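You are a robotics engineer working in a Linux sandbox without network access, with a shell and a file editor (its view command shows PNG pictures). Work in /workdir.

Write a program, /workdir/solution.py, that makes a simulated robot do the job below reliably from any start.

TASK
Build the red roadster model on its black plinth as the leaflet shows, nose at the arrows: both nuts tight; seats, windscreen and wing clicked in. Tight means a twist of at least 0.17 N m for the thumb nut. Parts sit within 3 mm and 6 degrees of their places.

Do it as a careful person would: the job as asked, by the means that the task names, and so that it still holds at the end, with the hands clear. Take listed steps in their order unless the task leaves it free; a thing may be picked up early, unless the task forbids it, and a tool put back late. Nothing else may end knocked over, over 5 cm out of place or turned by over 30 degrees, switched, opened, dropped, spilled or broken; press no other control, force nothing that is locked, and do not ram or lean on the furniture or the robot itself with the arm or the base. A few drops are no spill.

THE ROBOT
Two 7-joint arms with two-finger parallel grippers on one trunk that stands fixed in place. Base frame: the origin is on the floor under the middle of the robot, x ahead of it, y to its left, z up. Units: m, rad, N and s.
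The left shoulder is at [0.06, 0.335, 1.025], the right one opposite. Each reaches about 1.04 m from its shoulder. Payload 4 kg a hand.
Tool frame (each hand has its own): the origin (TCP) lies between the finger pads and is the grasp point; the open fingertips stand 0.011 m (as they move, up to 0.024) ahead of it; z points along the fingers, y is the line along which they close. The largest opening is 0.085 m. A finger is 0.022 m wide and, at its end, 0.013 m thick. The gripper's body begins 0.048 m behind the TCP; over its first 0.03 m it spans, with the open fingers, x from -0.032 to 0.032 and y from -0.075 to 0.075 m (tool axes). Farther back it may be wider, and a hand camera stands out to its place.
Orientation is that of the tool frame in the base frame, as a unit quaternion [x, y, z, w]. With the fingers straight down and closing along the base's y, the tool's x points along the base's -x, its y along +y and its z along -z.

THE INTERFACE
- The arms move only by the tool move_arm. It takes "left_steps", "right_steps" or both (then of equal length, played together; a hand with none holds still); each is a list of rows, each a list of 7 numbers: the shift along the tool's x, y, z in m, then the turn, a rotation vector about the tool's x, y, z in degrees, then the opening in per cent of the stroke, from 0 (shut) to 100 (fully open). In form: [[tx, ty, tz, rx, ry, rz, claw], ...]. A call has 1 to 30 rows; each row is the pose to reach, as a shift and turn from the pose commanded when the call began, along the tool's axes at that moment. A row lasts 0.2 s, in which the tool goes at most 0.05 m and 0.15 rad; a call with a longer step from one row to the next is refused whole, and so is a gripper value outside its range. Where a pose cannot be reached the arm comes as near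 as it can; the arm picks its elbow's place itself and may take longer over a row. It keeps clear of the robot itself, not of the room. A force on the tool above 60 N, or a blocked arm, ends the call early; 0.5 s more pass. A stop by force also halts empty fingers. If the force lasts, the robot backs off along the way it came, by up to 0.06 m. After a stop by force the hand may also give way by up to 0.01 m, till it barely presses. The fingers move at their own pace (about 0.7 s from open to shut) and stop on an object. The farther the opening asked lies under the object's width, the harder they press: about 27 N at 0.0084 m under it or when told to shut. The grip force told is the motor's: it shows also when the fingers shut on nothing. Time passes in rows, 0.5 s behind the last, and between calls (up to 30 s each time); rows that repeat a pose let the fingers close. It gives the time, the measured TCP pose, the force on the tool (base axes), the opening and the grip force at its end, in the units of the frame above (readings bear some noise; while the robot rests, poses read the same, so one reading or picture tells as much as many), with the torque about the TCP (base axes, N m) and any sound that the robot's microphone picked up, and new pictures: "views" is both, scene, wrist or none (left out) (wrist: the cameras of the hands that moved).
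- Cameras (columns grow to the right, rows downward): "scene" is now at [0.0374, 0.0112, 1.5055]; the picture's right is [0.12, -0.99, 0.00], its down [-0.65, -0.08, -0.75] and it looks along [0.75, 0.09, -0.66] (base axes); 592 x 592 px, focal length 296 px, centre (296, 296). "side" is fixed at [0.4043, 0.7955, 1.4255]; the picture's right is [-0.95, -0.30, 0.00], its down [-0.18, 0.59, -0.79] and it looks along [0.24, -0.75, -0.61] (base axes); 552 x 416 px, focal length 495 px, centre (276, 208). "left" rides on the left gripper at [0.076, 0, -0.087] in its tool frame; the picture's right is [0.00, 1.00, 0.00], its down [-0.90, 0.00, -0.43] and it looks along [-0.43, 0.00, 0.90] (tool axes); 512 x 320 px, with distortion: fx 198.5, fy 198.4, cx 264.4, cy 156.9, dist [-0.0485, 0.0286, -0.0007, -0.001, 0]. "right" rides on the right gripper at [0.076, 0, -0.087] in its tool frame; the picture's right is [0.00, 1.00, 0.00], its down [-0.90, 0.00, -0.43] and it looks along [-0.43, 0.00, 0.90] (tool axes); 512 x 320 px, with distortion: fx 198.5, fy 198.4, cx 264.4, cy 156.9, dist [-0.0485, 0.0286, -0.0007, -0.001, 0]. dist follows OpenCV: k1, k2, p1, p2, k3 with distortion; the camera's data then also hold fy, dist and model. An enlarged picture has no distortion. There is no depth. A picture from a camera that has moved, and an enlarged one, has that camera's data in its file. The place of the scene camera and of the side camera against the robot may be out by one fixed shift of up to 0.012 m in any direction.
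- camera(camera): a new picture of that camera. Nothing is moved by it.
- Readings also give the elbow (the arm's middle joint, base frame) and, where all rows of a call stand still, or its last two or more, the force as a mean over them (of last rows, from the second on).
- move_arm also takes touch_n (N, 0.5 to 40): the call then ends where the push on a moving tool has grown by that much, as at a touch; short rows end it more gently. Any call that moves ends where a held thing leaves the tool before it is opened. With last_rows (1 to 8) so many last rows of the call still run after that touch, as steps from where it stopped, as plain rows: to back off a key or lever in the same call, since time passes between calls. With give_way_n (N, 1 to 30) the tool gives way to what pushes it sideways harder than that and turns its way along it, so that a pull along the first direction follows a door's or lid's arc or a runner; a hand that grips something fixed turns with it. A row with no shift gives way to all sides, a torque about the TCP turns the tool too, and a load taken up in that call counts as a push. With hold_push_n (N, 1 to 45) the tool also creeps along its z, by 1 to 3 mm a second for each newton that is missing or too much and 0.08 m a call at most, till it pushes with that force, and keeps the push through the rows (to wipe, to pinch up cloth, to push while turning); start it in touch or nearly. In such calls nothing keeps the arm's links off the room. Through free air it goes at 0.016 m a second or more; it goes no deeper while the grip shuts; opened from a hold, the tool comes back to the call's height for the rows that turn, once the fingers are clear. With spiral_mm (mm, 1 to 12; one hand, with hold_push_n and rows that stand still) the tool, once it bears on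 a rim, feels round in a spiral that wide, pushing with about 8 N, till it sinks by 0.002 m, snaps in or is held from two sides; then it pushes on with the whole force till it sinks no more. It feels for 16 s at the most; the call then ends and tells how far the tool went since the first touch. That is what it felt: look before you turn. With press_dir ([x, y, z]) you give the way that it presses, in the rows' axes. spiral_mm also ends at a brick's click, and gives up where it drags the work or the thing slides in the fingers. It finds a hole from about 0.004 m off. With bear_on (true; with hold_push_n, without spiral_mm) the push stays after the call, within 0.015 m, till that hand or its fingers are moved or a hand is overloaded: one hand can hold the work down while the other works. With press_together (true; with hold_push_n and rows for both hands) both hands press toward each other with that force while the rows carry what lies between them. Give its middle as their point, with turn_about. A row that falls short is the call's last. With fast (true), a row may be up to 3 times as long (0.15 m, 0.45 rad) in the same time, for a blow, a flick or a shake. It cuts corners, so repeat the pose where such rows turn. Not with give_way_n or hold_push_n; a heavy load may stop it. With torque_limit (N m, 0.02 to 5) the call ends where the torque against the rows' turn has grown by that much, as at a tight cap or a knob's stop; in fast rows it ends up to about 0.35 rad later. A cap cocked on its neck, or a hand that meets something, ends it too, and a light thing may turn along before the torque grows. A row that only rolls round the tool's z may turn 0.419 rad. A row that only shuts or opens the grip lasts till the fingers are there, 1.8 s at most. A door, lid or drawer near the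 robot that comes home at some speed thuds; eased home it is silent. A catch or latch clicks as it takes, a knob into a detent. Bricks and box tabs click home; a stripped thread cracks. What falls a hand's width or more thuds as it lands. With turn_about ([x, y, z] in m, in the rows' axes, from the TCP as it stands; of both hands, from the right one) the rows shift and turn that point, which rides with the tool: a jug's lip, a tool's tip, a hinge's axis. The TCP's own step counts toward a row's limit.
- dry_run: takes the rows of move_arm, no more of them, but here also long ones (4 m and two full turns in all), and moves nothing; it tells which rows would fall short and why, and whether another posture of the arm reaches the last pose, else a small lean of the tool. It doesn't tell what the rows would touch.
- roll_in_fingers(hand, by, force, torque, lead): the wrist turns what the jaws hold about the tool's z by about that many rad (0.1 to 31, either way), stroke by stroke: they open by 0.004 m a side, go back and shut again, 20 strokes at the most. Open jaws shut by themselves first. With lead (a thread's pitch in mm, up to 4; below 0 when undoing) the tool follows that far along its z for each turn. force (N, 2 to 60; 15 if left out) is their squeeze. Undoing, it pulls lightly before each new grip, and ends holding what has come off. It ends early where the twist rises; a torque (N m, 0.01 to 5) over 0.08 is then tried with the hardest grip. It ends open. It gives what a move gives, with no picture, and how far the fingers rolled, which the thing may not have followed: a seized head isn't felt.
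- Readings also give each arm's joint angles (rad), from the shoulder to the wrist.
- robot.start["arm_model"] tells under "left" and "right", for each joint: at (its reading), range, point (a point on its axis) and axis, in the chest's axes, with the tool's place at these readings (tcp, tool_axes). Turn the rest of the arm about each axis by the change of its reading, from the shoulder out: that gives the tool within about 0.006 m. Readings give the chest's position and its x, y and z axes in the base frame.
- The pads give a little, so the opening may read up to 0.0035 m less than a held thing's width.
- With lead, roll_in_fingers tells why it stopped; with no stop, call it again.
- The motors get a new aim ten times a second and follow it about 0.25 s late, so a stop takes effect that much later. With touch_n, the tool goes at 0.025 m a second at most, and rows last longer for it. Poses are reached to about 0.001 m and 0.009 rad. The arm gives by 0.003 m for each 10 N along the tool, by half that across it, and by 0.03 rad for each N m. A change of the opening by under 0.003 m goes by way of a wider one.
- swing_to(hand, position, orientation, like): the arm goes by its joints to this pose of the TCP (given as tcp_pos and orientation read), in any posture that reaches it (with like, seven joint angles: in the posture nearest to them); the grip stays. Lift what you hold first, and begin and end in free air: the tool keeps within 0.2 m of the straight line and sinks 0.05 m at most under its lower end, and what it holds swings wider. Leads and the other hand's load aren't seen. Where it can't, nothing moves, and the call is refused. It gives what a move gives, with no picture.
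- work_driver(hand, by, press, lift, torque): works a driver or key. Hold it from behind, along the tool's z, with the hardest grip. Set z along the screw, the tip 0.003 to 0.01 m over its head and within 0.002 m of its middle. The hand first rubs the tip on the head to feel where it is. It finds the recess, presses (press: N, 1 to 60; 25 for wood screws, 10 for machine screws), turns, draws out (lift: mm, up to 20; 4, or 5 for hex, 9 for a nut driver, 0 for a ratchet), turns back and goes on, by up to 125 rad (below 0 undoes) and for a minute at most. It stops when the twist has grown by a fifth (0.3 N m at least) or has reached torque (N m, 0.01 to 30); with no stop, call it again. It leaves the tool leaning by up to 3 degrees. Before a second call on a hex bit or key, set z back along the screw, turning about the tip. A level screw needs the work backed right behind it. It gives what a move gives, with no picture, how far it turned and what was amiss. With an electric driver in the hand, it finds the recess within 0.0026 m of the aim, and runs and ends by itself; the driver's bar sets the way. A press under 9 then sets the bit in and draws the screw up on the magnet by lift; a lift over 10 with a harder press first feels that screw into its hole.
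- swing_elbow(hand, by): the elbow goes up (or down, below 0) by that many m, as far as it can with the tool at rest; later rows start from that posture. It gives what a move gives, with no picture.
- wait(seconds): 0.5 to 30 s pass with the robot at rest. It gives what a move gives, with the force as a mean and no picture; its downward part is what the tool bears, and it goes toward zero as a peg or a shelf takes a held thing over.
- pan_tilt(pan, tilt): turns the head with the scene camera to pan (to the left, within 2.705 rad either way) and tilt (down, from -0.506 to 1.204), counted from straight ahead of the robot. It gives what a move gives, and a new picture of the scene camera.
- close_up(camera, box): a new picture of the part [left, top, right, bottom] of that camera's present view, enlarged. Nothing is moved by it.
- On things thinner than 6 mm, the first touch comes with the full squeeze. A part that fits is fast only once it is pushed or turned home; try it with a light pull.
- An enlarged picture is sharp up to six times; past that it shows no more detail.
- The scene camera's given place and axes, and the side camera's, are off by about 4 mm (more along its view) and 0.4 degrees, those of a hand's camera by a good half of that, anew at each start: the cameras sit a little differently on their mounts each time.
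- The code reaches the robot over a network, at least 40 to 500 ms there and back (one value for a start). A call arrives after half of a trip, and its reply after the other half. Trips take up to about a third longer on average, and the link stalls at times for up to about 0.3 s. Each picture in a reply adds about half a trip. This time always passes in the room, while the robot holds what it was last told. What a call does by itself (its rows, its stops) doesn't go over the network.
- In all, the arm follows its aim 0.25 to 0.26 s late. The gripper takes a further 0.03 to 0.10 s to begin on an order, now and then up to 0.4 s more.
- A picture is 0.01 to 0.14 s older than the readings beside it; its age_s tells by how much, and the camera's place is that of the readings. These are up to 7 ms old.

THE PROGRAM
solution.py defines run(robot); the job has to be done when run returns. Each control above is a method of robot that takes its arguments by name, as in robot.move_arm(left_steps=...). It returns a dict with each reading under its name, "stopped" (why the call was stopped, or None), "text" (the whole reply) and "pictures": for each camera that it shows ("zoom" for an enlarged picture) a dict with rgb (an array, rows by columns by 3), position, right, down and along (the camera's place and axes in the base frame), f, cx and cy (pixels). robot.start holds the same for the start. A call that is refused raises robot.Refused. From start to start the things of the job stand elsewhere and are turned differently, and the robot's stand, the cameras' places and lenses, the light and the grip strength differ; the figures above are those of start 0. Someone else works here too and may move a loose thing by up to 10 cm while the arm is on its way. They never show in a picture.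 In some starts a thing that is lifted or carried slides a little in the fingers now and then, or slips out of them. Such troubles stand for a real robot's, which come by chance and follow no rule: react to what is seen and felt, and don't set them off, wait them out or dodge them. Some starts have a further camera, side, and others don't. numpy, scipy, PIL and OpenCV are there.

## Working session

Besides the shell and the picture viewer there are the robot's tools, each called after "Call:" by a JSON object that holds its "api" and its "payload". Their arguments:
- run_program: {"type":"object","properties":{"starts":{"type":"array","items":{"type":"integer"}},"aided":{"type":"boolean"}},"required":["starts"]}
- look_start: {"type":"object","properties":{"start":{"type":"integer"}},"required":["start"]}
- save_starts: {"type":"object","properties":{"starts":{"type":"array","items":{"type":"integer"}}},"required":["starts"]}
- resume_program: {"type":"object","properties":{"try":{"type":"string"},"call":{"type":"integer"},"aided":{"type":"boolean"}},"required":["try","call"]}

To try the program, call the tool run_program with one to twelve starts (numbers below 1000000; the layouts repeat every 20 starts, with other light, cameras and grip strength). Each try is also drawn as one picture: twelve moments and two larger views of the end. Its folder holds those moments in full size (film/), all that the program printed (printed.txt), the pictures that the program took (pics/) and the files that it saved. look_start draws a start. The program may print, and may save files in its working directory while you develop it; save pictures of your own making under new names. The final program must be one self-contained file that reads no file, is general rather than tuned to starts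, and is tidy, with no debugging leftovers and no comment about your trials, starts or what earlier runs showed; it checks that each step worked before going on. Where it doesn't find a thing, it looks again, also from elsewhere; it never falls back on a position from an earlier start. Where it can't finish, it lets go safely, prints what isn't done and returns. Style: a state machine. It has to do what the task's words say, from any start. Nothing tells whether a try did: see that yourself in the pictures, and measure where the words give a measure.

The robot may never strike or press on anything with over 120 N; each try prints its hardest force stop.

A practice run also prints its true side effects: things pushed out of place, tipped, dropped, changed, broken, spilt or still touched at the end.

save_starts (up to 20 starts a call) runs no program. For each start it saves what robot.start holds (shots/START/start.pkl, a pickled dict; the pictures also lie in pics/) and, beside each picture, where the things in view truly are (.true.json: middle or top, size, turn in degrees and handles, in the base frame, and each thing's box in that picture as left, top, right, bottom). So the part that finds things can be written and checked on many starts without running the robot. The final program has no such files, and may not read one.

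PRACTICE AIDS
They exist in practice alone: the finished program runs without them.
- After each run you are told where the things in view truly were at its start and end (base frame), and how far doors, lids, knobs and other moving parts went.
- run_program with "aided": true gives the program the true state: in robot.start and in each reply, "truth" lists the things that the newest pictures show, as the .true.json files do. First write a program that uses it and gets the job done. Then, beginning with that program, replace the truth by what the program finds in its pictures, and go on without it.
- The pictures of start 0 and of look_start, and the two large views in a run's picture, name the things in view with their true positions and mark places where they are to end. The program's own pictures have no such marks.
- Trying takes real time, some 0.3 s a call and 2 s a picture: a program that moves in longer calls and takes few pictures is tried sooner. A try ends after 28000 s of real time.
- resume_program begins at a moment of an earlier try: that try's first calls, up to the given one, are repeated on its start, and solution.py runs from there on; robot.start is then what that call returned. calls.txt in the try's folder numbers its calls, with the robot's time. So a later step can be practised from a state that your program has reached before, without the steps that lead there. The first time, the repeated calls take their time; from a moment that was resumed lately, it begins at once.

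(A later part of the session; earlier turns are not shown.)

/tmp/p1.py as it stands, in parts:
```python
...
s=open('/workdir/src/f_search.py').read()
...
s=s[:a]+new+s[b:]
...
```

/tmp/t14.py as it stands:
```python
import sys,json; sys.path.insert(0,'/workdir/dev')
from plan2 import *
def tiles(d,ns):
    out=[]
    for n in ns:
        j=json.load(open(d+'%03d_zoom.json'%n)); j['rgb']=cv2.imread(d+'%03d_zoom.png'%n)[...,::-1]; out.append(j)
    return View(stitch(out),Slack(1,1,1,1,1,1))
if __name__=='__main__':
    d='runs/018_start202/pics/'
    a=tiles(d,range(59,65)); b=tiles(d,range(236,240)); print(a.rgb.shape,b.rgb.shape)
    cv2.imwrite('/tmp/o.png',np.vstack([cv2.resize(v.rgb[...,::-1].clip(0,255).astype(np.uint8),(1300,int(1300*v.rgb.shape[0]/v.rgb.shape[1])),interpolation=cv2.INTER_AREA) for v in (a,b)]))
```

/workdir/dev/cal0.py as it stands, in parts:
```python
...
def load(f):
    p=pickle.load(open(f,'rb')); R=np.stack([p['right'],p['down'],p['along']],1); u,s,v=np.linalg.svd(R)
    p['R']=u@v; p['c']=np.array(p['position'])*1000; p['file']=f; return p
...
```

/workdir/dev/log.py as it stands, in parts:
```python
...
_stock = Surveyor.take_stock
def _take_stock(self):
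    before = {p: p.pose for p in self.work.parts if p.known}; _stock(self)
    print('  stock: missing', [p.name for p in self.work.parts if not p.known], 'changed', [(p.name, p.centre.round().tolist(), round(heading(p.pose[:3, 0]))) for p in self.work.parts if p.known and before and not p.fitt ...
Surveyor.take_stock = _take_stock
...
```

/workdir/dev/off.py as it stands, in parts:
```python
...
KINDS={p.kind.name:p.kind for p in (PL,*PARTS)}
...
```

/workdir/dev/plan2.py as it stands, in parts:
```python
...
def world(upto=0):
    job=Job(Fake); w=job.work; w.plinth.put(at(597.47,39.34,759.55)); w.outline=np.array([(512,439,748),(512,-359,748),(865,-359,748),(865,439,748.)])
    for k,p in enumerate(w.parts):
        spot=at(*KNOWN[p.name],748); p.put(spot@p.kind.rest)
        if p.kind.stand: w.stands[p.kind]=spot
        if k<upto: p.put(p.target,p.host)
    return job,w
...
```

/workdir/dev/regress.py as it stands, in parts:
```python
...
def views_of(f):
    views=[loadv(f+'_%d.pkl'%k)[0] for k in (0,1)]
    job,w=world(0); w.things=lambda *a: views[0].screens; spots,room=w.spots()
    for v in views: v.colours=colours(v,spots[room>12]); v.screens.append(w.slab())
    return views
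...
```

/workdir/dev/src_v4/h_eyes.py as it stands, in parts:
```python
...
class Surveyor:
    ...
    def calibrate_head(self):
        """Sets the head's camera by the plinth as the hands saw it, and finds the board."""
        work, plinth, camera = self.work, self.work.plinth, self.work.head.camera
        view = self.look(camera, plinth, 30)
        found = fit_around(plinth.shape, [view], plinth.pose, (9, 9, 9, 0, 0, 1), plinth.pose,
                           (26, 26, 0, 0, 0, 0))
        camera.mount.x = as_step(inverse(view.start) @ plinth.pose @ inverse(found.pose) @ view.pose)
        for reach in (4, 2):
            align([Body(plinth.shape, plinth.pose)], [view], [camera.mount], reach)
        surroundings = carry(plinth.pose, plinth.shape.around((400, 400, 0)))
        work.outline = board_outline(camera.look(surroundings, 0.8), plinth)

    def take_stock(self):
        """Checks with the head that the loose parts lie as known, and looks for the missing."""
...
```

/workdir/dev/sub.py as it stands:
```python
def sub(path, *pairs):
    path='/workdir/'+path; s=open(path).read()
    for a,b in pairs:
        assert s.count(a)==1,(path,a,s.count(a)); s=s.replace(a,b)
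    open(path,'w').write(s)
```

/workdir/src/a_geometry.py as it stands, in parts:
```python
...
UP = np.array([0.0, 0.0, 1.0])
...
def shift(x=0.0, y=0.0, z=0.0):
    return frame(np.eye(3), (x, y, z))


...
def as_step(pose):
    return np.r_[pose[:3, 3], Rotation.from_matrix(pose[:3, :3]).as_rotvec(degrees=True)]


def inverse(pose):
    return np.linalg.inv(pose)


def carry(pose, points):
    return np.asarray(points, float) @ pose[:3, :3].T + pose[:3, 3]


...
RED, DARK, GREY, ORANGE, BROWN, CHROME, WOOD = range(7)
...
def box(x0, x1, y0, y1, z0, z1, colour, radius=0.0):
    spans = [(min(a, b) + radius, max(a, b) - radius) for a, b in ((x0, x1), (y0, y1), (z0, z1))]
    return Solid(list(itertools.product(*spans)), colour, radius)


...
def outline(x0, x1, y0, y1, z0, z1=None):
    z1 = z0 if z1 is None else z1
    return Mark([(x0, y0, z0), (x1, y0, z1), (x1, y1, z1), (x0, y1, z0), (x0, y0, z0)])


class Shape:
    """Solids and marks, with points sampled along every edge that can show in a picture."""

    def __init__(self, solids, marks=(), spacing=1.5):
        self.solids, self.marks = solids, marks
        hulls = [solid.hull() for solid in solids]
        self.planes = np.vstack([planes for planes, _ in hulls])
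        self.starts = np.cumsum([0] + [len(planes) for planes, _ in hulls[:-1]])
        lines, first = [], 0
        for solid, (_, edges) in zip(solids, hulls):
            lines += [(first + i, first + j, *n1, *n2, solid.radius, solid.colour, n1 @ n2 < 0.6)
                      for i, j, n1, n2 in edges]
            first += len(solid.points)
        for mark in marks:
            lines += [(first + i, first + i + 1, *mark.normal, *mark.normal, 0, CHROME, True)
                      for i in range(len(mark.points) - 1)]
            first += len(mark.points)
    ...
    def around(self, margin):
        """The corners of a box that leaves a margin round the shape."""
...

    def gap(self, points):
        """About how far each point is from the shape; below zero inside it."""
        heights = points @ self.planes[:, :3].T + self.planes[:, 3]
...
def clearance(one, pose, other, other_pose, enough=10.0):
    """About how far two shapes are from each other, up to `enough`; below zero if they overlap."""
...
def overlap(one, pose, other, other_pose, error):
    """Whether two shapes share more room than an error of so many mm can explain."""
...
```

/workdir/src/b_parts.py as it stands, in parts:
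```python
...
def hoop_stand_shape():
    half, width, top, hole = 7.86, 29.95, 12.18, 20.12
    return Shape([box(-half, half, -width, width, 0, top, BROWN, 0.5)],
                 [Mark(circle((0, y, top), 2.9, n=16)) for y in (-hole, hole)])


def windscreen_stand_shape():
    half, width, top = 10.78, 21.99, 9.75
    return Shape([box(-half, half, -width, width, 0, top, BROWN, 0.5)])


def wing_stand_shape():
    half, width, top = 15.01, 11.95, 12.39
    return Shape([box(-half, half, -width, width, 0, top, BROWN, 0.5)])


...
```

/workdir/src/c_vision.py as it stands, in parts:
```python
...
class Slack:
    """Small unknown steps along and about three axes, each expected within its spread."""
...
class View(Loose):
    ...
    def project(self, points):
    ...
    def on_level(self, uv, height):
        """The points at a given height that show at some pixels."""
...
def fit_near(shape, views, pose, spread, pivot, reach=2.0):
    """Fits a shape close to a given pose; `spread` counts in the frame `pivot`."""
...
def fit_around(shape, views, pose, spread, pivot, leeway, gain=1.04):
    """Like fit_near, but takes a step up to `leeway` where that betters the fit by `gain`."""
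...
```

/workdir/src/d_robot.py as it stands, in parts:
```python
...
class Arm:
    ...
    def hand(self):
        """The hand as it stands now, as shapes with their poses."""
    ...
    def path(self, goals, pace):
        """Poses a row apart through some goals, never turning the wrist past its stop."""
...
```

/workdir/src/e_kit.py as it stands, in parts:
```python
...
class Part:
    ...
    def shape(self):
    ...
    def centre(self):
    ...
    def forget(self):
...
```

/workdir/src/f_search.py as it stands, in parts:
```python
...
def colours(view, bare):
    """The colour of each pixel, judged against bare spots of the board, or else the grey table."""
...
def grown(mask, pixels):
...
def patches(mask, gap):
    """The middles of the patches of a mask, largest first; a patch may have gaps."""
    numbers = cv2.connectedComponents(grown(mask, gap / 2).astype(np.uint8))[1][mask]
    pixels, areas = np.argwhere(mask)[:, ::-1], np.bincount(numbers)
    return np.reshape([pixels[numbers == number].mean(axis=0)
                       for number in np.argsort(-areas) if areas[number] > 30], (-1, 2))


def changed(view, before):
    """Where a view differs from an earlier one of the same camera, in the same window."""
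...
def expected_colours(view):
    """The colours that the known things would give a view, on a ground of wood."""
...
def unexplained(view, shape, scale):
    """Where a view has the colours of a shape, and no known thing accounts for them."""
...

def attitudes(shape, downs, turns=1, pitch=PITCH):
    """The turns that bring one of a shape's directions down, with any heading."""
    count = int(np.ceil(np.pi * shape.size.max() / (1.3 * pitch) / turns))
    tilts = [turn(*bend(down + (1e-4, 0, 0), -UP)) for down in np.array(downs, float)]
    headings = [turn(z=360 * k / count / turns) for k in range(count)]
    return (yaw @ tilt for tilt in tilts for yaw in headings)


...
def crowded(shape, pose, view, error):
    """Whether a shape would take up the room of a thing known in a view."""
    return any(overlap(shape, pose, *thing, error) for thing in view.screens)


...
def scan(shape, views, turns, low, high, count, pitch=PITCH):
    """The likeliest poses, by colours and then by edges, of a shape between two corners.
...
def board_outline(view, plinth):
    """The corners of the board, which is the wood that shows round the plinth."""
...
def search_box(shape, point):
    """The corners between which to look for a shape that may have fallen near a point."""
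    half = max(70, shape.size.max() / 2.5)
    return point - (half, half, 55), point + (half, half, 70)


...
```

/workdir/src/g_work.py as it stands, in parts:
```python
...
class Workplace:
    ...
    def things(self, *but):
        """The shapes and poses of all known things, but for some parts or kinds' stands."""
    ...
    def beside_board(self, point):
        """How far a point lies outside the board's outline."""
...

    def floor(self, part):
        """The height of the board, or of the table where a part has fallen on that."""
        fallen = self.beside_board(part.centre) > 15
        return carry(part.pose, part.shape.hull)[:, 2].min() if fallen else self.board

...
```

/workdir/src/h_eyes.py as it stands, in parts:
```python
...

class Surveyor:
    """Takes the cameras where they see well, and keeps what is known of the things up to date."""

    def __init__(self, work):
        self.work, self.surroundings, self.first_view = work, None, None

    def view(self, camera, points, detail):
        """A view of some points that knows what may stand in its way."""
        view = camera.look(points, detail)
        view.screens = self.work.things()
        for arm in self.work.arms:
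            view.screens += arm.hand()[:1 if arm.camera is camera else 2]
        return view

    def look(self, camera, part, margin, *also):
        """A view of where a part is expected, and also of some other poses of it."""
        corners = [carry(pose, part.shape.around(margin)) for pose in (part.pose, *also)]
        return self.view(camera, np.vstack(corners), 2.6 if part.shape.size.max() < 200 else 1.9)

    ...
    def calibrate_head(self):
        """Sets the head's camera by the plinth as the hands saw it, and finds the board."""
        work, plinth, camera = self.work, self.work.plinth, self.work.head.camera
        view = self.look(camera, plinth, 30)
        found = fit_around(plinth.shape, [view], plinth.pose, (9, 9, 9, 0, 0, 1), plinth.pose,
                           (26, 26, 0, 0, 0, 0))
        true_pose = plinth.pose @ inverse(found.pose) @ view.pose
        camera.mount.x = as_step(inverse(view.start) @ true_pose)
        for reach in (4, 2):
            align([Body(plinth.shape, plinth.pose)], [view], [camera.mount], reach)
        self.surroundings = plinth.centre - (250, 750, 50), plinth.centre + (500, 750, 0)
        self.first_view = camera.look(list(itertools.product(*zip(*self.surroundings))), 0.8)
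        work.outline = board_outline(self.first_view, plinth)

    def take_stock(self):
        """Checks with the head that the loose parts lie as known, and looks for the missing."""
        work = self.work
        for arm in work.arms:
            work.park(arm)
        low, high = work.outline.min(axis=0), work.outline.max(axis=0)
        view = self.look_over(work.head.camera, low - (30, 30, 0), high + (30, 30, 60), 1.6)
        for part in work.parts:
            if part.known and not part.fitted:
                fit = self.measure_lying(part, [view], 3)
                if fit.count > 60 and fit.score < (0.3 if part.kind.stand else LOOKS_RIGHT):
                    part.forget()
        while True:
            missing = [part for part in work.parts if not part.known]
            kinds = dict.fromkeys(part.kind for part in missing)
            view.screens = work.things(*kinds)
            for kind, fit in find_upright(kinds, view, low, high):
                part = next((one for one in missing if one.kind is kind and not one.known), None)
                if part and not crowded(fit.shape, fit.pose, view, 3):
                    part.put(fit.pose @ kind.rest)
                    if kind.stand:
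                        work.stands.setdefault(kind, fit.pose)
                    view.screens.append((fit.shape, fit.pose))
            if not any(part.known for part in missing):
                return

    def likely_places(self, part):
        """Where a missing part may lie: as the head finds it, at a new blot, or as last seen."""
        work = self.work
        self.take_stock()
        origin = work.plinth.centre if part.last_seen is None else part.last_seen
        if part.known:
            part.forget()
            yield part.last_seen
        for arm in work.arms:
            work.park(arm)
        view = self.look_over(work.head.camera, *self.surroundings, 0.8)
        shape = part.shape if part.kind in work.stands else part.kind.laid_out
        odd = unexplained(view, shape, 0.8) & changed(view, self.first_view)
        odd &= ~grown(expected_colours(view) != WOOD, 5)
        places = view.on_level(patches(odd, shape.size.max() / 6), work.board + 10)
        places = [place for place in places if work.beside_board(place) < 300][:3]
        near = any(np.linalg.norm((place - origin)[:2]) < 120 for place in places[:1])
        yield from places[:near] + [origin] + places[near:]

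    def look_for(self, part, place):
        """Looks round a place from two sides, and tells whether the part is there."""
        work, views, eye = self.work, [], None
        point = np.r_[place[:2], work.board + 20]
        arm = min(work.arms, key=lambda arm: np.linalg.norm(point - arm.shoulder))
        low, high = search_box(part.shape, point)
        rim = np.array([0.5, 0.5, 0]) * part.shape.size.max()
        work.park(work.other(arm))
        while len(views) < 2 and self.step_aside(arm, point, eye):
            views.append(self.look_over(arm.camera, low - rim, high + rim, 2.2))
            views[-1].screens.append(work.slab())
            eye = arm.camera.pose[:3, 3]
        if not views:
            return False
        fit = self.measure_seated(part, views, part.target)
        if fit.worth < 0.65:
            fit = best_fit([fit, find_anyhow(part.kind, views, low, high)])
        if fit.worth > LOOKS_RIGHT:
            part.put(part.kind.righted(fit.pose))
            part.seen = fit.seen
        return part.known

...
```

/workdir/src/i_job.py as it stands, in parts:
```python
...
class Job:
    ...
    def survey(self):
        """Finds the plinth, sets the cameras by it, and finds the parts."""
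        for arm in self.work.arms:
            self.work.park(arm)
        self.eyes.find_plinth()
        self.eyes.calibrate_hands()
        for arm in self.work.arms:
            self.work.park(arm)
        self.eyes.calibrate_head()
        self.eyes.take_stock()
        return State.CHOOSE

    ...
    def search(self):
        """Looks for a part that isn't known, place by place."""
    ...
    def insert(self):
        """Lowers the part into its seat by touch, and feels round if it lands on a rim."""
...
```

View /tmp/o.png

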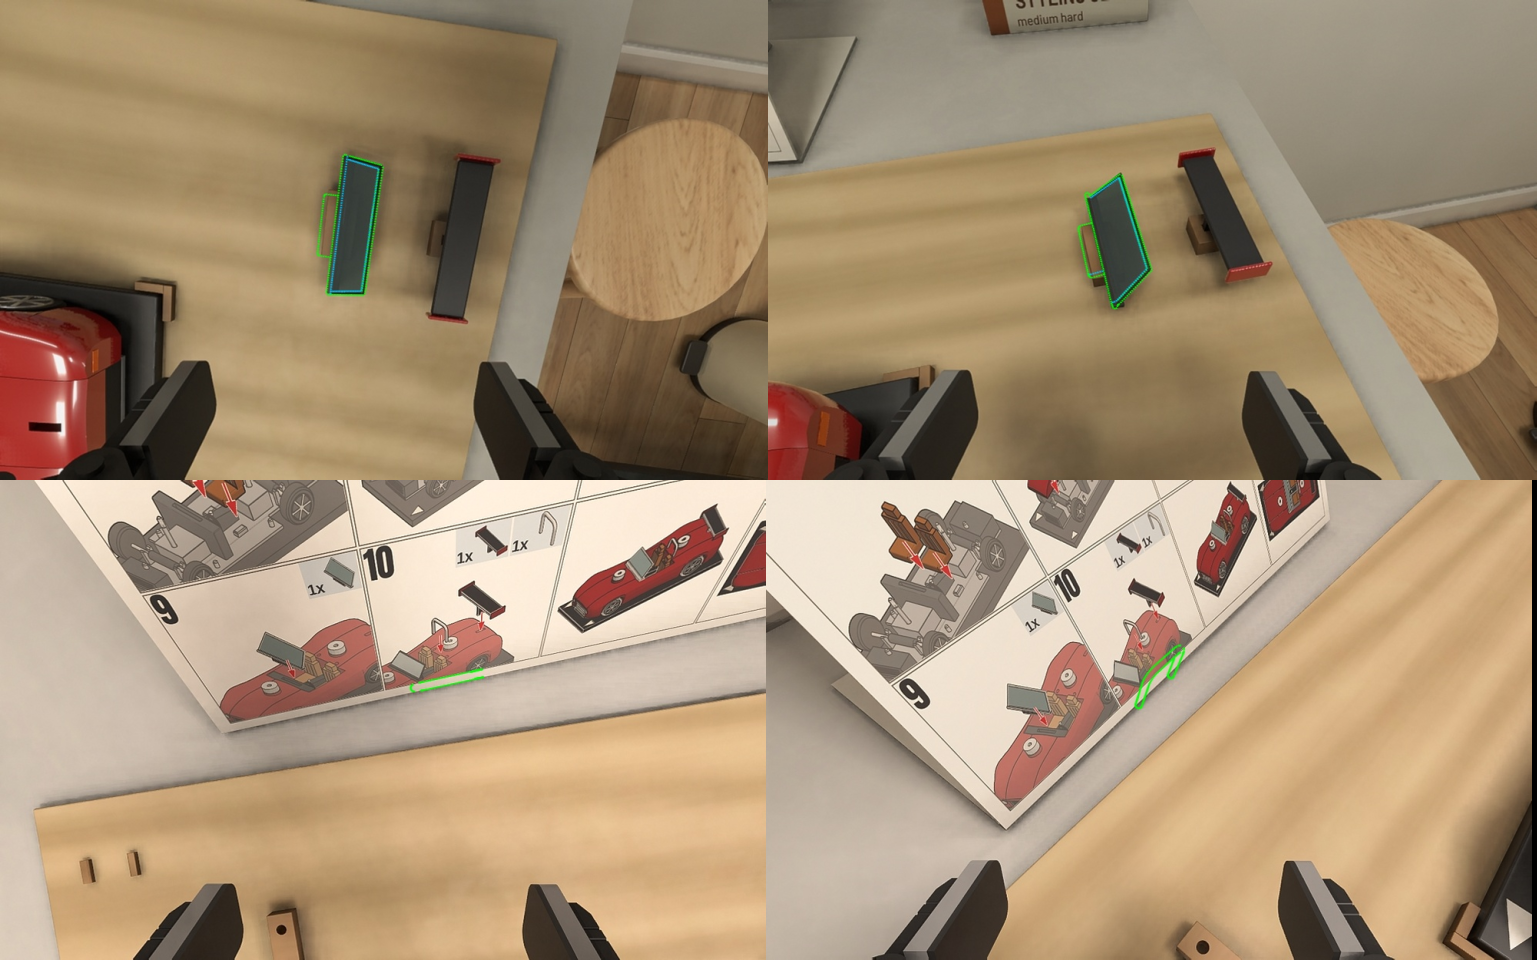

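```bash
cd /workdir; export OMP_NUM_THREADS=1; cat > /tmp/t18.py <<'EOF'
import sys; sys.path.insert(0,'/workdir/dev')
from regress import *
f='runs/019_start128/f114_windscreen_search'
views=views_of(f); k=KINDS['windscreen']; sh=k.shape
for dz in (55,54,53,32,30):
    point=np.array([733,-246,768.]); low,high=point-(70,70,dz),point+(70,70,70); out=[]
    for pose in scan(sh,views,attitudes(sh,[-UP]),low,high,10):
        p0=pose
        for reach in (5,2):
            fit=fit_near(sh,views,pose,(4,4,4,6,6,6),pose@shift(*sh.centre),reach); pose=fit.pose
        out.append('%.2f%s'%(fit.worth,'C' if crowded(sh,pose,views[0],3) else ''))
        if fit.worth>0.75: last=pose
    print(dz,out)
print(as_step(last)); print([(s.size.round(), round(clearance(sh,last,s,p),2), np.mean(s.gap(carry(inverse(p)@last,sh.core))<0.7)) for s,p in views[0].screens if clearance(sh,last,s,p)<5])
EOF
python3 /tmp/t18.py; python3 - <<'EOF'
import json,glob
d='runs/019_start127/pics/'
for f in sorted(glob.glob(d+'*_zoom.json')):
    j=json.load(open(f)); 
    if j['position'][2]>1.4: print(f[len(d):len(d)+3], round(j['f']), end=' | ')
EOF
```

```text
55 ['0.83C', '0.74C', '0.83C', '0.21']
54 ['0.83C', '0.83C']
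53 ['0.83C', '0.74C', '0.83C', '0.21']
32 ['0.83C', '0.74C', '0.83C', '0.44', '0.23', '0.40', '0.36C', '0.70C', '0.83C']
30 ['0.83C', '0.83C', '0.44', '0.22', '0.74C', '0.40C', '0.37C', '0.70C']
[ 731.56 -238.34  758.8     5.26   -5.29   89.99]
[(array([21., 44.,  9.]), -4.87, np.float64(0.2)), (array([339., 766.,  60.]), 2.8, np.float64(0.0))]
005 1489 | 006 1489 | 057 1489 | 058 1489 | 059 819 | 060 819 | 061 819 | 062 1489 | 064 1489 | 065 1489 | 621 1489 | 622 1489 | 623 1489 | 624 819 | 625 819 | 626 819 | 649 1489 | 650 1489 | 651 1489 | 652 819 | 653 819 | 654 819 | 667 1489 | 668 1489 | 669 1489 | 670 819 | 671 819 | 672 819 | 684 1489 | 685 1489 | 686 1489 | 687 819 | 688 819 | 689 819 | 702 1489 | 703 1489 | 704 1489 | 705 819 | 706 819 | 707 819 | 719 1489 | 720 1489 | 721 1489 | 722 819 | 723 819 | 724 819 | 737 1489 | 738 1489 | 739 1489 | 740 819 | 741 819 | 742 819 | 754 1489 | 755 1489 | 756 1489 | 757 819 | 758 819 | 759 819 | 
```

```bash
cd /workdir; export OMP_NUM_THREADS=1; cat > /tmp/t19.py <<'EOF'
import sys,json; sys.path.insert(0,'/workdir/dev'); sys.path.insert(0,'/tmp')
from t14 import *
d='runs/019_start127/pics/'
a=tiles(d,range(59,62)); b=tiles(d,range(624,627)); c=tiles(d,range(621,624))
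job,w=world(15); w.parts[15].forget()
dd=pickle.load(open(glob.glob('runs/019_start127/f115*_0.pkl')[0],'rb'))
spots,room=w.spots(); sh=w.parts[15].shape; ims=[]
for v,s in ((b,0.8),(c,1.6)):
    v.screens=[(shp(n),p) for n,p in dd['screens'] if isinstance(n,str) and n!='palm']
    v.colours=colours(v,spots[room>12]); un=unexplained(v,sh,s); ch=changed(v,a) if v is b else un
    u=v.project([(880,470,750),(500,-50,750)]).astype(int); sl=np.s_[max(u[0,1]-30,0):u[1,1]+20,max(u[0,0]-int(140*s),0):u[1,0]]
    k=1.6/s*0.9; rs=lambda i: cv2.resize(i[sl],None,fx=k,fy=k,interpolation=cv2.INTER_CUBIC)
    ims.append(np.hstack([rs(v.rgb[...,::-1].clip(0,255).astype(np.uint8)),rs(np.dstack([ch&un,ch,un]).astype(np.uint8)*255)]))
w_=max(i.shape[1] for i in ims); cv2.imwrite('/tmp/o.png',np.vstack([cv2.copyMakeBorder(i,0,0,0,w_-i.shape[1],0) for i in ims]))
EOF
python3 /tmp/t19.py
```

```text
(no output)
```

View /tmp/o.png

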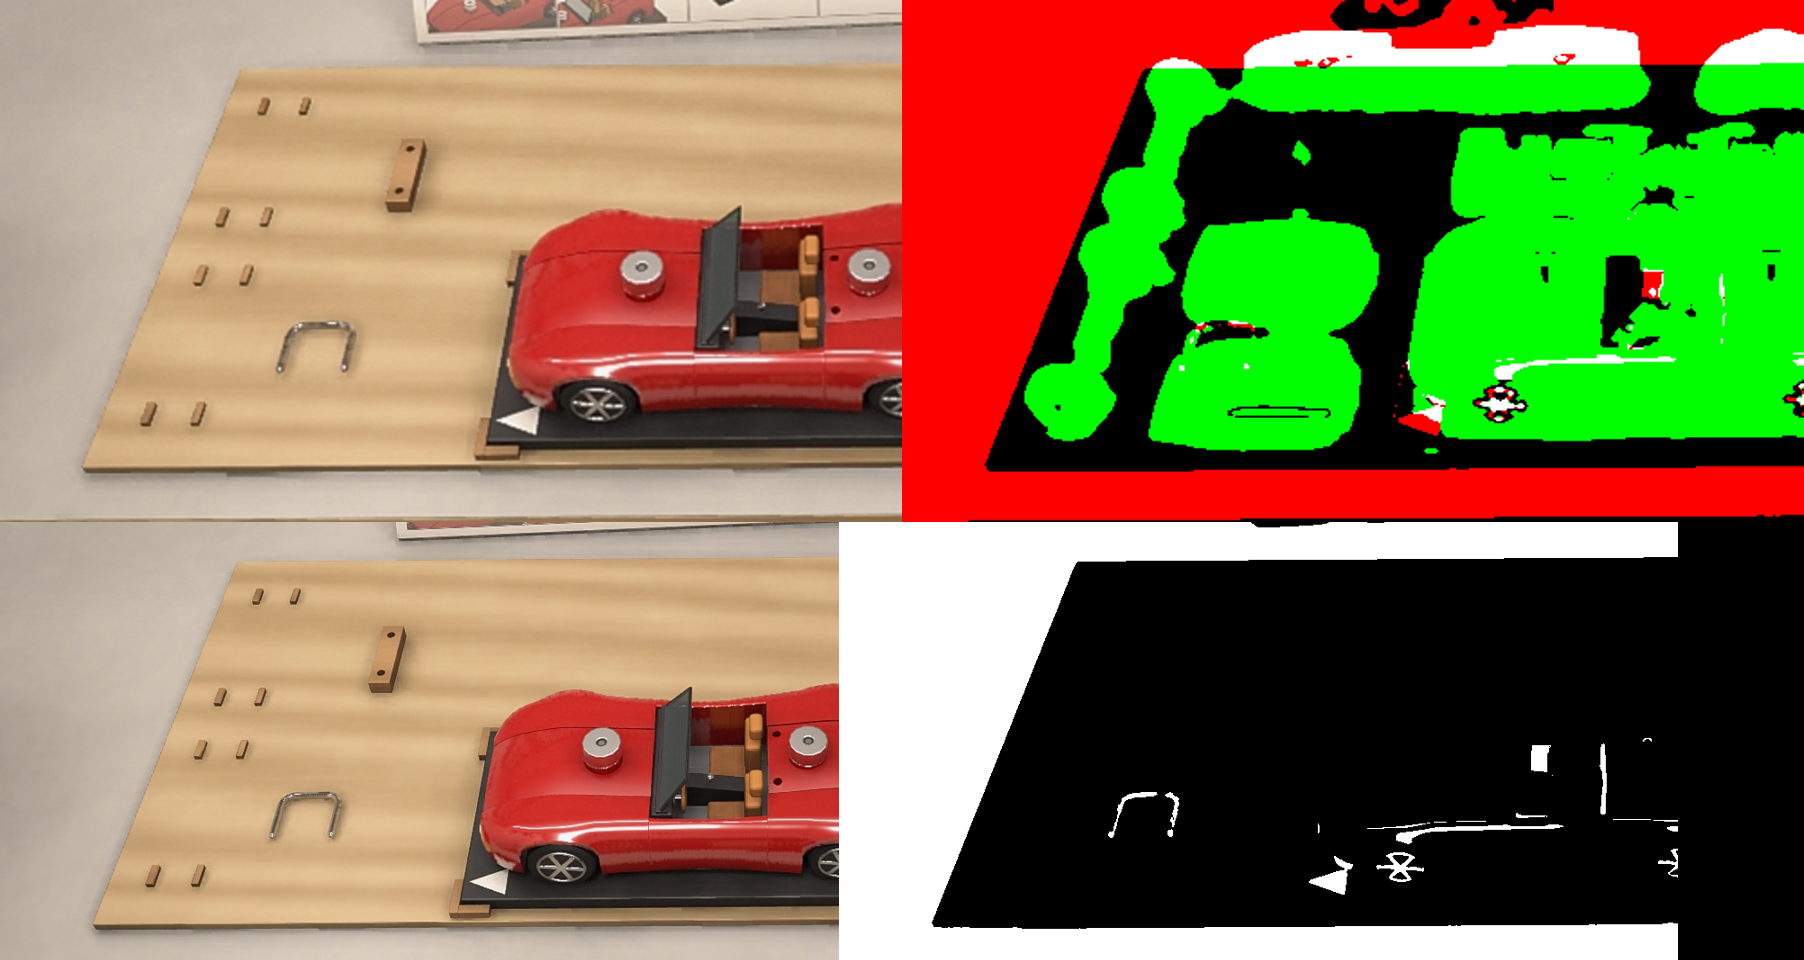

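```bash
cd /workdir; python3 - <<'EOF'
import sys; sys.path.insert(0,'/workdir/dev')
from sub import sub
sub('src/a_geometry.py',
('''    """Solids and marks, with points sampled along every edge that can show in a picture."""

    def __init__(self, solids, marks=(), spacing=1.5):
        self.solids, self.marks = solids, marks
''','''    """Solids and marks, with points sampled along every edge that can show in a picture.

    A shape is `slotted` if it has room inside for a part, though its solids don't show that.
    """

    def __init__(self, solids, marks=(), spacing=1.5, slotted=False):
        self.solids, self.marks, self.slotted = solids, marks, slotted
'''))
sub('src/b_parts.py',
("for y in (-hole, hole)])","for y in (-hole, hole)], slotted=True)"),
('''21.99, 9.75
    return Shape([box(-half, half, -width, width, 0, top, BROWN, 0.5)])''','''21.99, 9.75
    return Shape([box(-half, half, -width, width, 0, top, BROWN, 0.5)], slotted=True)'''),
('''11.95, 12.39
    return Shape([box(-half, half, -width, width, 0, top, BROWN, 0.5)])''','''11.95, 12.39
    return Shape([box(-half, half, -width, width, 0, top, BROWN, 0.5)], slotted=True)'''))
sub('src/f_search.py',
('''    return any(overlap(shape, pose, *thing, error) for thing in view.screens)
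''','''    return any(overlap(shape, pose, thing, at, error)
               for thing, at in view.screens if not thing.slotted)
'''),
('point - (half, half, 55)','point - (half, half, 32)'),
('''def attitudes(''','''def strays(view, before, shape, outline):
    """The pixels at which a shape may lie that isn't known, the likeliest first.

    On the board that is wherever its colours show. Beside it, where anything may stand, the view
    must also differ from an earlier one.
    """
    hidden, once_hidden = (grown(expected_colours(each) != WOOD, 8) for each in (view, before))
    board = np.zeros(hidden.shape, np.uint8)
    cv2.fillConvexPoly(board, view.project(outline).astype(np.int32), 1)
    odd = grown(board, -12) | (changed(view, before) & ~once_hidden)
    return patches(odd & unexplained(view, shape, 1.6) & ~hidden, shape.size.max() / 2)


def attitudes('''),
('if areas[number] > 30]','if areas[number] > 60]'))
s=open('src/h_eyes.py').read()
a=s.index('    def likely_places'); b=s.index('    def look_for')
s=s[:a]+'''    def likely_places(self, part):
        """Where a missing part may lie: as the head finds it, at a stray blot, or as last seen.

        Places that were looked at for it before come last.
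        """
        work, visits = self.work, self.visits[part]
        view = self.take_stock()
        origin = work.plinth.centre if part.last_seen is None else part.last_seen
        places = [part.centre] if part.known else []
        part.forget()
        view.screens = work.things() + [piece for arm in work.arms for piece in arm.hand()]
        shape = part.shape if part.kind in work.stands else part.kind.laid_out
        pixels = strays(view, self.first_view, shape, work.outline)
        blots_seen = list(view.on_level(pixels[:3], work.board + 10))
        near = any(np.linalg.norm((place - origin)[:2]) < 200 for place in blots_seen[:1])
        for place in blots_seen[:near] + [origin] + blots_seen[near:]:
            places += [] if nearby(place, places) else [place]
        for place in sorted(places, key=lambda place: nearby(place, visits)):
            visits.append(place)
            yield place

'''+s[b:]
open('src/h_eyes.py','w').write(s)
sub('src/h_eyes.py',
('''        self.work, self.surroundings, self.first_view = work, None, None
''','''        self.work, self.first_view, self.visits = work, None, collections.defaultdict(list)
'''),
('''        self.surroundings = plinth.centre - (250, 750, 50), plinth.centre + (500, 750, 0)
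        self.first_view = camera.look(list(itertools.product(*zip(*self.surroundings))), 0.8)
        work.outline = board_outline(self.first_view, plinth)
''','''        surroundings = carry(plinth.pose, plinth.shape.around((400, 400, 0)))
        work.outline = board_outline(camera.look(surroundings, 0.8), plinth)
        self.first_view = self.take_stock()
'''),
('''        """Sets the head's camera by the plinth as the hands saw it, and finds the board."""''',
 '''        """Sets the head's camera by the plinth as the hands saw it; finds board and parts."""'''),
('''        """Checks with the head that the loose parts lie as known, and looks for the missing."""''',
 '''        """Gives the head's view, having checked the loose parts and looked for the missing."""'''),
("low - (30, 30, 0), high + (30, 30, 60), 1.6)","low - (70, 220, 0), high + (70, 220, 60), 1.6)"),
('''            if not any(part.known for part in missing):
                return
''','''            if not any(part.known for part in missing):
                view.screens = work.things()
                return view
'''),
('''class Surveyor:''','''def nearby(place, others):
    """How many of some places lie close to one, seen from above."""
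    return sum(np.linalg.norm((place - other)[:2]) < 35 for other in others)


class Surveyor:'''))
sub('src/i_job.py',('''        self.eyes.calibrate_head()
        self.eyes.take_stock()
''','''        self.eyes.calibrate_head()
'''))
sub('dev/log.py',("; _stock(self)\n","; view = _stock(self)\n"),("> 3)])\n","> 3)])\n    return view\n_strays = strays\ndef strays(view, before, shape, outline):\n    r = _strays(view, before, shape, outline); print('  strays', view.on_level(r[:6], outline[0, 2] + 10)[:, :2].round().tolist()); return r\n"))
EOF
grep -n "beside_board" src/*; sed -n '/def calibrate_head/,/def look_for/p' src/h_eyes.py
```

```text
src/g_work.py:83:    def beside_board(self, point):
src/g_work.py:89:        fallen = self.beside_board(part.centre) > 15
    def calibrate_head(self):
        """Sets the head's camera by the plinth as the hands saw it; finds board and parts."""
        work, plinth, camera = self.work, self.work.plinth, self.work.head.camera
        view = self.look(camera, plinth, 30)
        found = fit_around(plinth.shape, [view], plinth.pose, (9, 9, 9, 0, 0, 1), plinth.pose,
                           (26, 26, 0, 0, 0, 0))
        true_pose = plinth.pose @ inverse(found.pose) @ view.pose
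        camera.mount.x = as_step(inverse(view.start) @ true_pose)
        for reach in (4, 2):
            align([Body(plinth.shape, plinth.pose)], [view], [camera.mount], reach)
        surroundings = carry(plinth.pose, plinth.shape.around((400, 400, 0)))
        work.outline = board_outline(camera.look(surroundings, 0.8), plinth)
        self.first_view = self.take_stock()

    def take_stock(self):
        """Gives the head's view, having checked the loose parts and looked for the missing."""
        work = self.work
        for arm in work.arms:
            work.park(arm)
        low, high = work.outline.min(axis=0), work.outline.max(axis=0)
        view = self.look_over(work.head.camera, low - (70, 220, 0), high + (70, 220, 60), 1.6)
        for part in work.parts:
            if part.known and not part.fitted:
                fit = self.measure_lying(part, [view], 3)
                if fit.count > 60 and fit.score < (0.3 if part.kind.stand else LOOKS_RIGHT):
                    part.forget()
        while True:
            missing = [part for part in work.parts if not part.known]
            kinds = dict.fromkeys(part.kind for part in missing)
            view.screens = work.things(*kinds)
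            for kind, fit in find_upright(kinds, view, low, high):
                part = next((one for one in missing if one.kind is kind and not one.known), None)
                if part and not crowded(fit.shape, fit.pose, view, 3):
                    part.put(fit.pose @ kind.rest)
                    if kind.stand:
                        work.stands.setdefault(kind, fit.pose)
                    view.screens.append((fit.shape, fit.pose))
            if not any(part.known for part in missing):
                view.screens = work.things()
                return view

    def likely_places(self, part):
        """Where a missing part may lie: as the head finds it, at a stray blot, or as last seen.

        Places that were looked at for it before come last.
        """
        work, visits = self.work, self.visits[part]
        view = self.take_stock()
        origin = work.plinth.centre if part.last_seen is None else part.last_seen
        places = [part.centre] if part.known else []
        part.forget()
        view.screens = work.things() + [piece for arm in work.arms for piece in arm.hand()]
        shape = part.shape if part.kind in work.stands else part.kind.laid_out
        pixels = strays(view, self.first_view, shape, work.outline)
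        blots_seen = list(view.on_level(pixels[:3], work.board + 10))
        near = any(np.linalg.norm((place - origin)[:2]) < 200 for place in blots_seen[:1])
        for place in blots_seen[:near] + [origin] + blots_seen[near:]:
            places += [] if nearby(place, places) else [place]
        for place in sorted(places, key=lambda place: nearby(place, visits)):
            visits.append(place)
            yield place

    def look_for(self, part, place):
```

```bash
cd /workdir; export OMP_NUM_THREADS=1; python3 - <<'EOF'
import sys; sys.path.insert(0,'/workdir/dev')
from sub import sub
sub('src/g_work.py',('''    def beside_board(self, point):
        """How far a point lies outside the board's outline."""
        return -cv2.pointPolygonTest(self.outline[:, :2].astype(np.float32), point[:2], True)

''',''),
('''        fallen = self.beside_board(part.centre) > 15
        return carry(part.pose, part.shape.hull)[:, 2].min() if fallen else self.board
''','''        inside = cv2.pointPolygonTest(self.outline[:, :2].astype(np.float32), part.centre[:2], True)
        return carry(part.pose, part.shape.hull)[:, 2].min() if inside < -15 else self.board
'''))
EOF
cat > /tmp/t20.py <<'EOF'
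import sys,json,os,re; sys.path.insert(0,'/workdir/dev'); sys.path.insert(0,'/tmp')
from t14 import *
# every search in the last runs: strays in the head's sharp view against the survey's
for run in sorted(glob.glob('runs/019_*')):
    d=run+'/pics/'; heads=[]
    for f in sorted(glob.glob(d+'*_zoom.json')):
        j=json.load(open(f))
        if j['position'][2]>1.4: heads.append((int(f[len(d):].split('_')[0]),round(j['f']),round(j['cx']),round(j['cy'])))
    wide=[k for k,h in enumerate(heads) if h[1]<1000]; k0=wide[0]
    while heads[k0][1]<1000: k0+=1
    first=heads[k0:k0+3]; starts=[k for k in range(k0+3,len(heads)) if heads[k][1:]==first[0][1:]]
    log=open(run+'/log.txt').read(); searches=re.findall(r'== (.+?) -> SEARCH.*?\n  f(\d+)_\S+_search \1? ?[a-z ]*? \d',log,re.S)
    blocks=log.split('-> SEARCH')[1:]; names=re.findall(r'== (.+?) -> SEARCH',log)
    a=tiles(d,[h[0] for h in first])
    for k,name,block in list(zip(starts,names,blocks))[:3]:
        b=tiles(d,[h[0] for h in heads[k:k+3]])
        job,w=world(0); part=next(p for p in w.parts if p.name==name); a.screens=w.things()
        fs=[m for m in re.findall(r'  (f\d+_\S+_search) (.+?) \d\.',block) if m[1]==part.kind.name]
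        dd=pickle.load(open(run+'/'+fs[0][0]+'_0.pkl','rb')); b.screens=[(shp(n),p) for n,p in dd['screens'] if isinstance(n,str) and n!='palm']
        found=re.search(r'_search .+? (0\.[6-9]\d)/\d+ moved \[ ?(\d\d\d\.\d* +\S+)',block)
        w.things=lambda *x: b.screens; spots,room=w.spots(); b.colours=colours(b,spots[room>12]); a.colours=b.colours
        mt=Slack(1,1,1,1,1,1); b.joints=a.joints=[(mt,b.start)]
        pl=next(p for s,p in b.screens if s is PL.shape)
        f=fit_around(PL.shape,[b],pl,(9,9,9,0,0,1),pl,(26,26,0,0,0,0)); mt.x=as_step(inverse(b.start)@pl@inverse(f.pose)@b.pose)
        sh=part.shape if part.kind.stand else part.kind.laid_out
        print(run[-3:],name,'found',found and found[2],'strays',b.on_level(strays(b,a,sh,w.outline)[:6],758)[:,:2].round().tolist(),flush=True)
EOF
python3 /tmp/t20.py
```

```text
120 floor pan found 740.59  38.16 strays [[735.0, 37.0]]
120 front nut found 639.5  -261.36 strays [[640.0, -262.0]]
121 rear wheel set found 766.28 393.11 strays [[769.0, 398.0]]
121 rear wheel set found 734.56 392.95 strays [[745.0, 399.0]]
121 left flank found 658.18 337.51 strays [[631.0, 341.0]]
123 rear deck found 592.87 334.93 strays [[593.0, 338.0]]
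124 floor pan found 734.49 100.27 strays [[730.0, 100.0], [911.0, 747.0]]
124 roll hoop found 684.75  257.23 strays [[907.0, 741.0], [668.0, 245.0]]
127 roll hoop found None strays [[601.0, 315.0]]
127 roll hoop found None strays [[601.0, 314.0]]
127 roll hoop found None strays [[601.0, 314.0]]
128 windscreen found 731.51 -235.48 strays [[751.0, -254.0]]
128 windscreen found 731.99 -235.75 strays [[751.0, -254.0]]
128 windscreen found 731.92 -236.48 strays [[751.0, -254.0]]
130 rear wheel set found 605.14 394.07 strays [[615.0, 400.0]]
130 left flank found 891.05 206.17 strays [[844.0, 202.0]]
```

```bash
cd /workdir; export OMP_NUM_THREADS=1; python3 - <<'EOF'
import sys; sys.path.insert(0,'/workdir/dev')
from sub import sub
sub('src/g_work.py',('''    def floor(self, part):''','''    def beside_board(self, point):
        """How far a point lies outside the board's outline."""
        return -cv2.pointPolygonTest(self.outline[:, :2].astype(np.float32), point[:2], True)

    def floor(self, part):'''),
('''        inside = cv2.pointPolygonTest(self.outline[:, :2].astype(np.float32), part.centre[:2], True)
        return carry(part.pose, part.shape.hull)[:, 2].min() if inside < -15 else self.board
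''','''        fallen = self.beside_board(part.centre) > 15
        return carry(part.pose, part.shape.hull)[:, 2].min() if fallen else self.board
'''))
sub('src/h_eyes.py',('''        pixels = strays(view, self.first_view, shape, work.outline)
        blots_seen = list(view.on_level(pixels[:3], work.board + 10))
        near = any(np.linalg.norm((place - origin)[:2]) < 200 for place in blots_seen[:1])
        for place in blots_seen[:near] + [origin] + blots_seen[near:]:
''','''        odd = view.on_level(strays(view, self.first_view, shape, work.outline), work.board + 10)
        odd = [place for place in odd if work.beside_board(place) < 230][:3]
        near = any(np.linalg.norm((place - origin)[:2]) < 200 for place in odd[:1])
        for place in odd[:near] + [origin] + odd[near:]:
'''))
EOF
python3 dev/sl.py runs/019_start125/log.txt "left flank" "right flank" | cut -c1-210 | head -50
```

```text
== left flank -> APPROACH 2384s real
grasp left cost 4.23 (-4, 51.5, 17) play 10.0 cant 15 lean [-0. -11. 0.] [-0. 4. 0.]
> approach #410 0s 2384s real
f087_left_flank_approach left flank 0.84/339 moved [0.46 0.08 -0.04 -0.01 0.12 0.67]
f088_left_flank_approach left flank 0.38/428 moved [-5.54 -6.49 -0.04 -0.15 0.24 1.18]
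> pick #416 0s 2399s real
#418 l touch_n=6 [830.3 206.1 788.1] F [0.3 -0.6 -0.7] M [0.02, -0.01, -0.01] open 29.6
#420 l touch_n=20 [829.7 205.1 813.9] F [0. 0.7 -1.1] M [0.01, 0.03, 0.0] open 12.4
> bring #420 1199s 2410s real
f089_left_flank_bring left flank 0.66/777 moved [0.46 -0.99 -0.14 -4.02 -0.14 -0.44]
f090_left_flank_bring left flank 0.66/774 moved [0.16 0.01 -0.26 -0.04 0.04 0.06]
car moved [-0.04 0.01 -0.06] vs target [0.89 2.15 63.46 4.35 -0.13 0.49] off 3.5 mean 0.80 low ['left seat 0.50/183']
> insert #432 0s 2447s real
#434 l touch_n=5 [543.5 39.3 823.2] F [-1.3 0.7 -2.6] M [0.03, 0.05, -0.09] open 12.4 gap [0.35 0.74 11.82 0.05 -0.05 -0.07]
#435 l touch_n=5 [543.7 39.5 810.1] F [-2.5 0.4 1.9] M [-0.06, -0.09, -0.18] open 12.4 gap [0.63 0.33 -1.06 -0.19 0.03 0.1 ]
#436 l hold_push_n=8 [543.7 39.5 810.1] F [-2.5 0.7 5.7] M [0.09, -0.1, -0.16] open 12.4 gap [0.63 0.33 -1.06 -0.19 0.03 0.1 ]
#437 l [543.8 39.5 810.1] F [-2.1 2.1 4.4] M [-0.02, -0.11, -0.18] open 12.4 gap [0.63 0.23 -1.06 -0.19 0.03 0.1 ]
> release #437 1229s 2484s real
f091_left_flank_release left flank 0.60/406 moved [1.52 -0.98 2.01 -1.13 3.19 -0.48]
f092_left_flank_release left flank 0.62/381 moved [0.41 0.42 -0.93 0.53 -0.14 -0.15]
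car moved [-0.23 -0.32 -0.02] vs target [-1.27 0.59 -5.21 1.43 3.03 0.27] off 5.4 mean 0.77 low []
left flank: it hasn't gone into its seat
> recover #445 0s 2537s real
#446 l touch_n=20 [543.6 40.6 833. ] F [-0.3 0.7 -2.8] M [0.0, 0.01, 0.0] open 12.4 gap [-0.02 1.16 17.39 1.75 3.03 0.44]
> bring #446 1243s 2561s real
f093_left_flank_bring left flank 0.68/724 moved [0.64 -0.88 -4.73 0.88 -2.9 0.16]
f094_left_flank_bring left flank 0.72/726 moved [0.58 0.13 -0.63 -0.1 0.01 0.03]
car moved [0.07 -0.01 0.05] vs target [2.14 1.41 69.75 -0.73 -2.56 0.03] off 4.6 mean 0.81 low []
> insert #457 0s 2589s real
#459 l touch_n=5 [542.5 40.1 820.7] F [-0.7 -0.7 -2.2] M [0.07, -0.03, 0.02] open 12.4 gap [0.49 0.43 10.75 0.17 0.11 0.01]
#460 l touch_n=5 [542.4 39.8 810.2] F [1. 0.7 0.2] M [-0.01, -0.03, -0.01] open 12.4 gap [0.19 0.26 0.55 -0.15 0.11 0.01] stopped in row 16 (left hand): TOUCH
#461 l hold_push_n=8 [542.3 39.8 810.1] F [-0.3 0.9 6.6] M [0.09, 0.02, -0.03] open 12.4 gap [0.13 0.31 0.52 -0.23 0.19 0.01]
#462 l [542.3 39.8 810.2] F [1.1 -0.1 2.4] M [0.04, -0.08, 0.0] open 12.4 gap [0.13 0.31 0.62 -0.23 0.19 0.01]
> release #462 1273s 2615s real
f095_left_flank_release left flank 0.69/455 moved [1.16 -0.06 -1.6 -0.3 0.49 -0.51]
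f096_left_flank_release left flank 0.70/452 moved [0.52 0.21 -1.25 0.13 0.15 0.11]
car moved [-0.07 -0.21 0.09] vs target [-0.06 0.81 0.46 0.13 0.87 0.55] off 1.6 mean 0.75 low ['bonnet 0.40/142', 'front nut 0.40/187']
#472 l touch_n=8 [540.6 39.4 842.8] F [-1.3 -0.2 0.9] M [0.01, -0.04, 0.0] open 16.8
> check #474 1288s 2675s real
f097_left_flank_check left flank 0.80/650 moved [0.57 0.33 0.11 0.76 -0.7 -0.45]
f098_left_flank_check left flank 0.81/652 moved [0.35 0.08 -0.77 0.31 -0.06 0.01]
car moved [-0.18 0.36 0.06] vs target [0.85 1.36 -0.65 1.23 0.11 0.1 ] off 1.1 mean 0.81 low []
== left flank -> CHOOSE 2697s real
```

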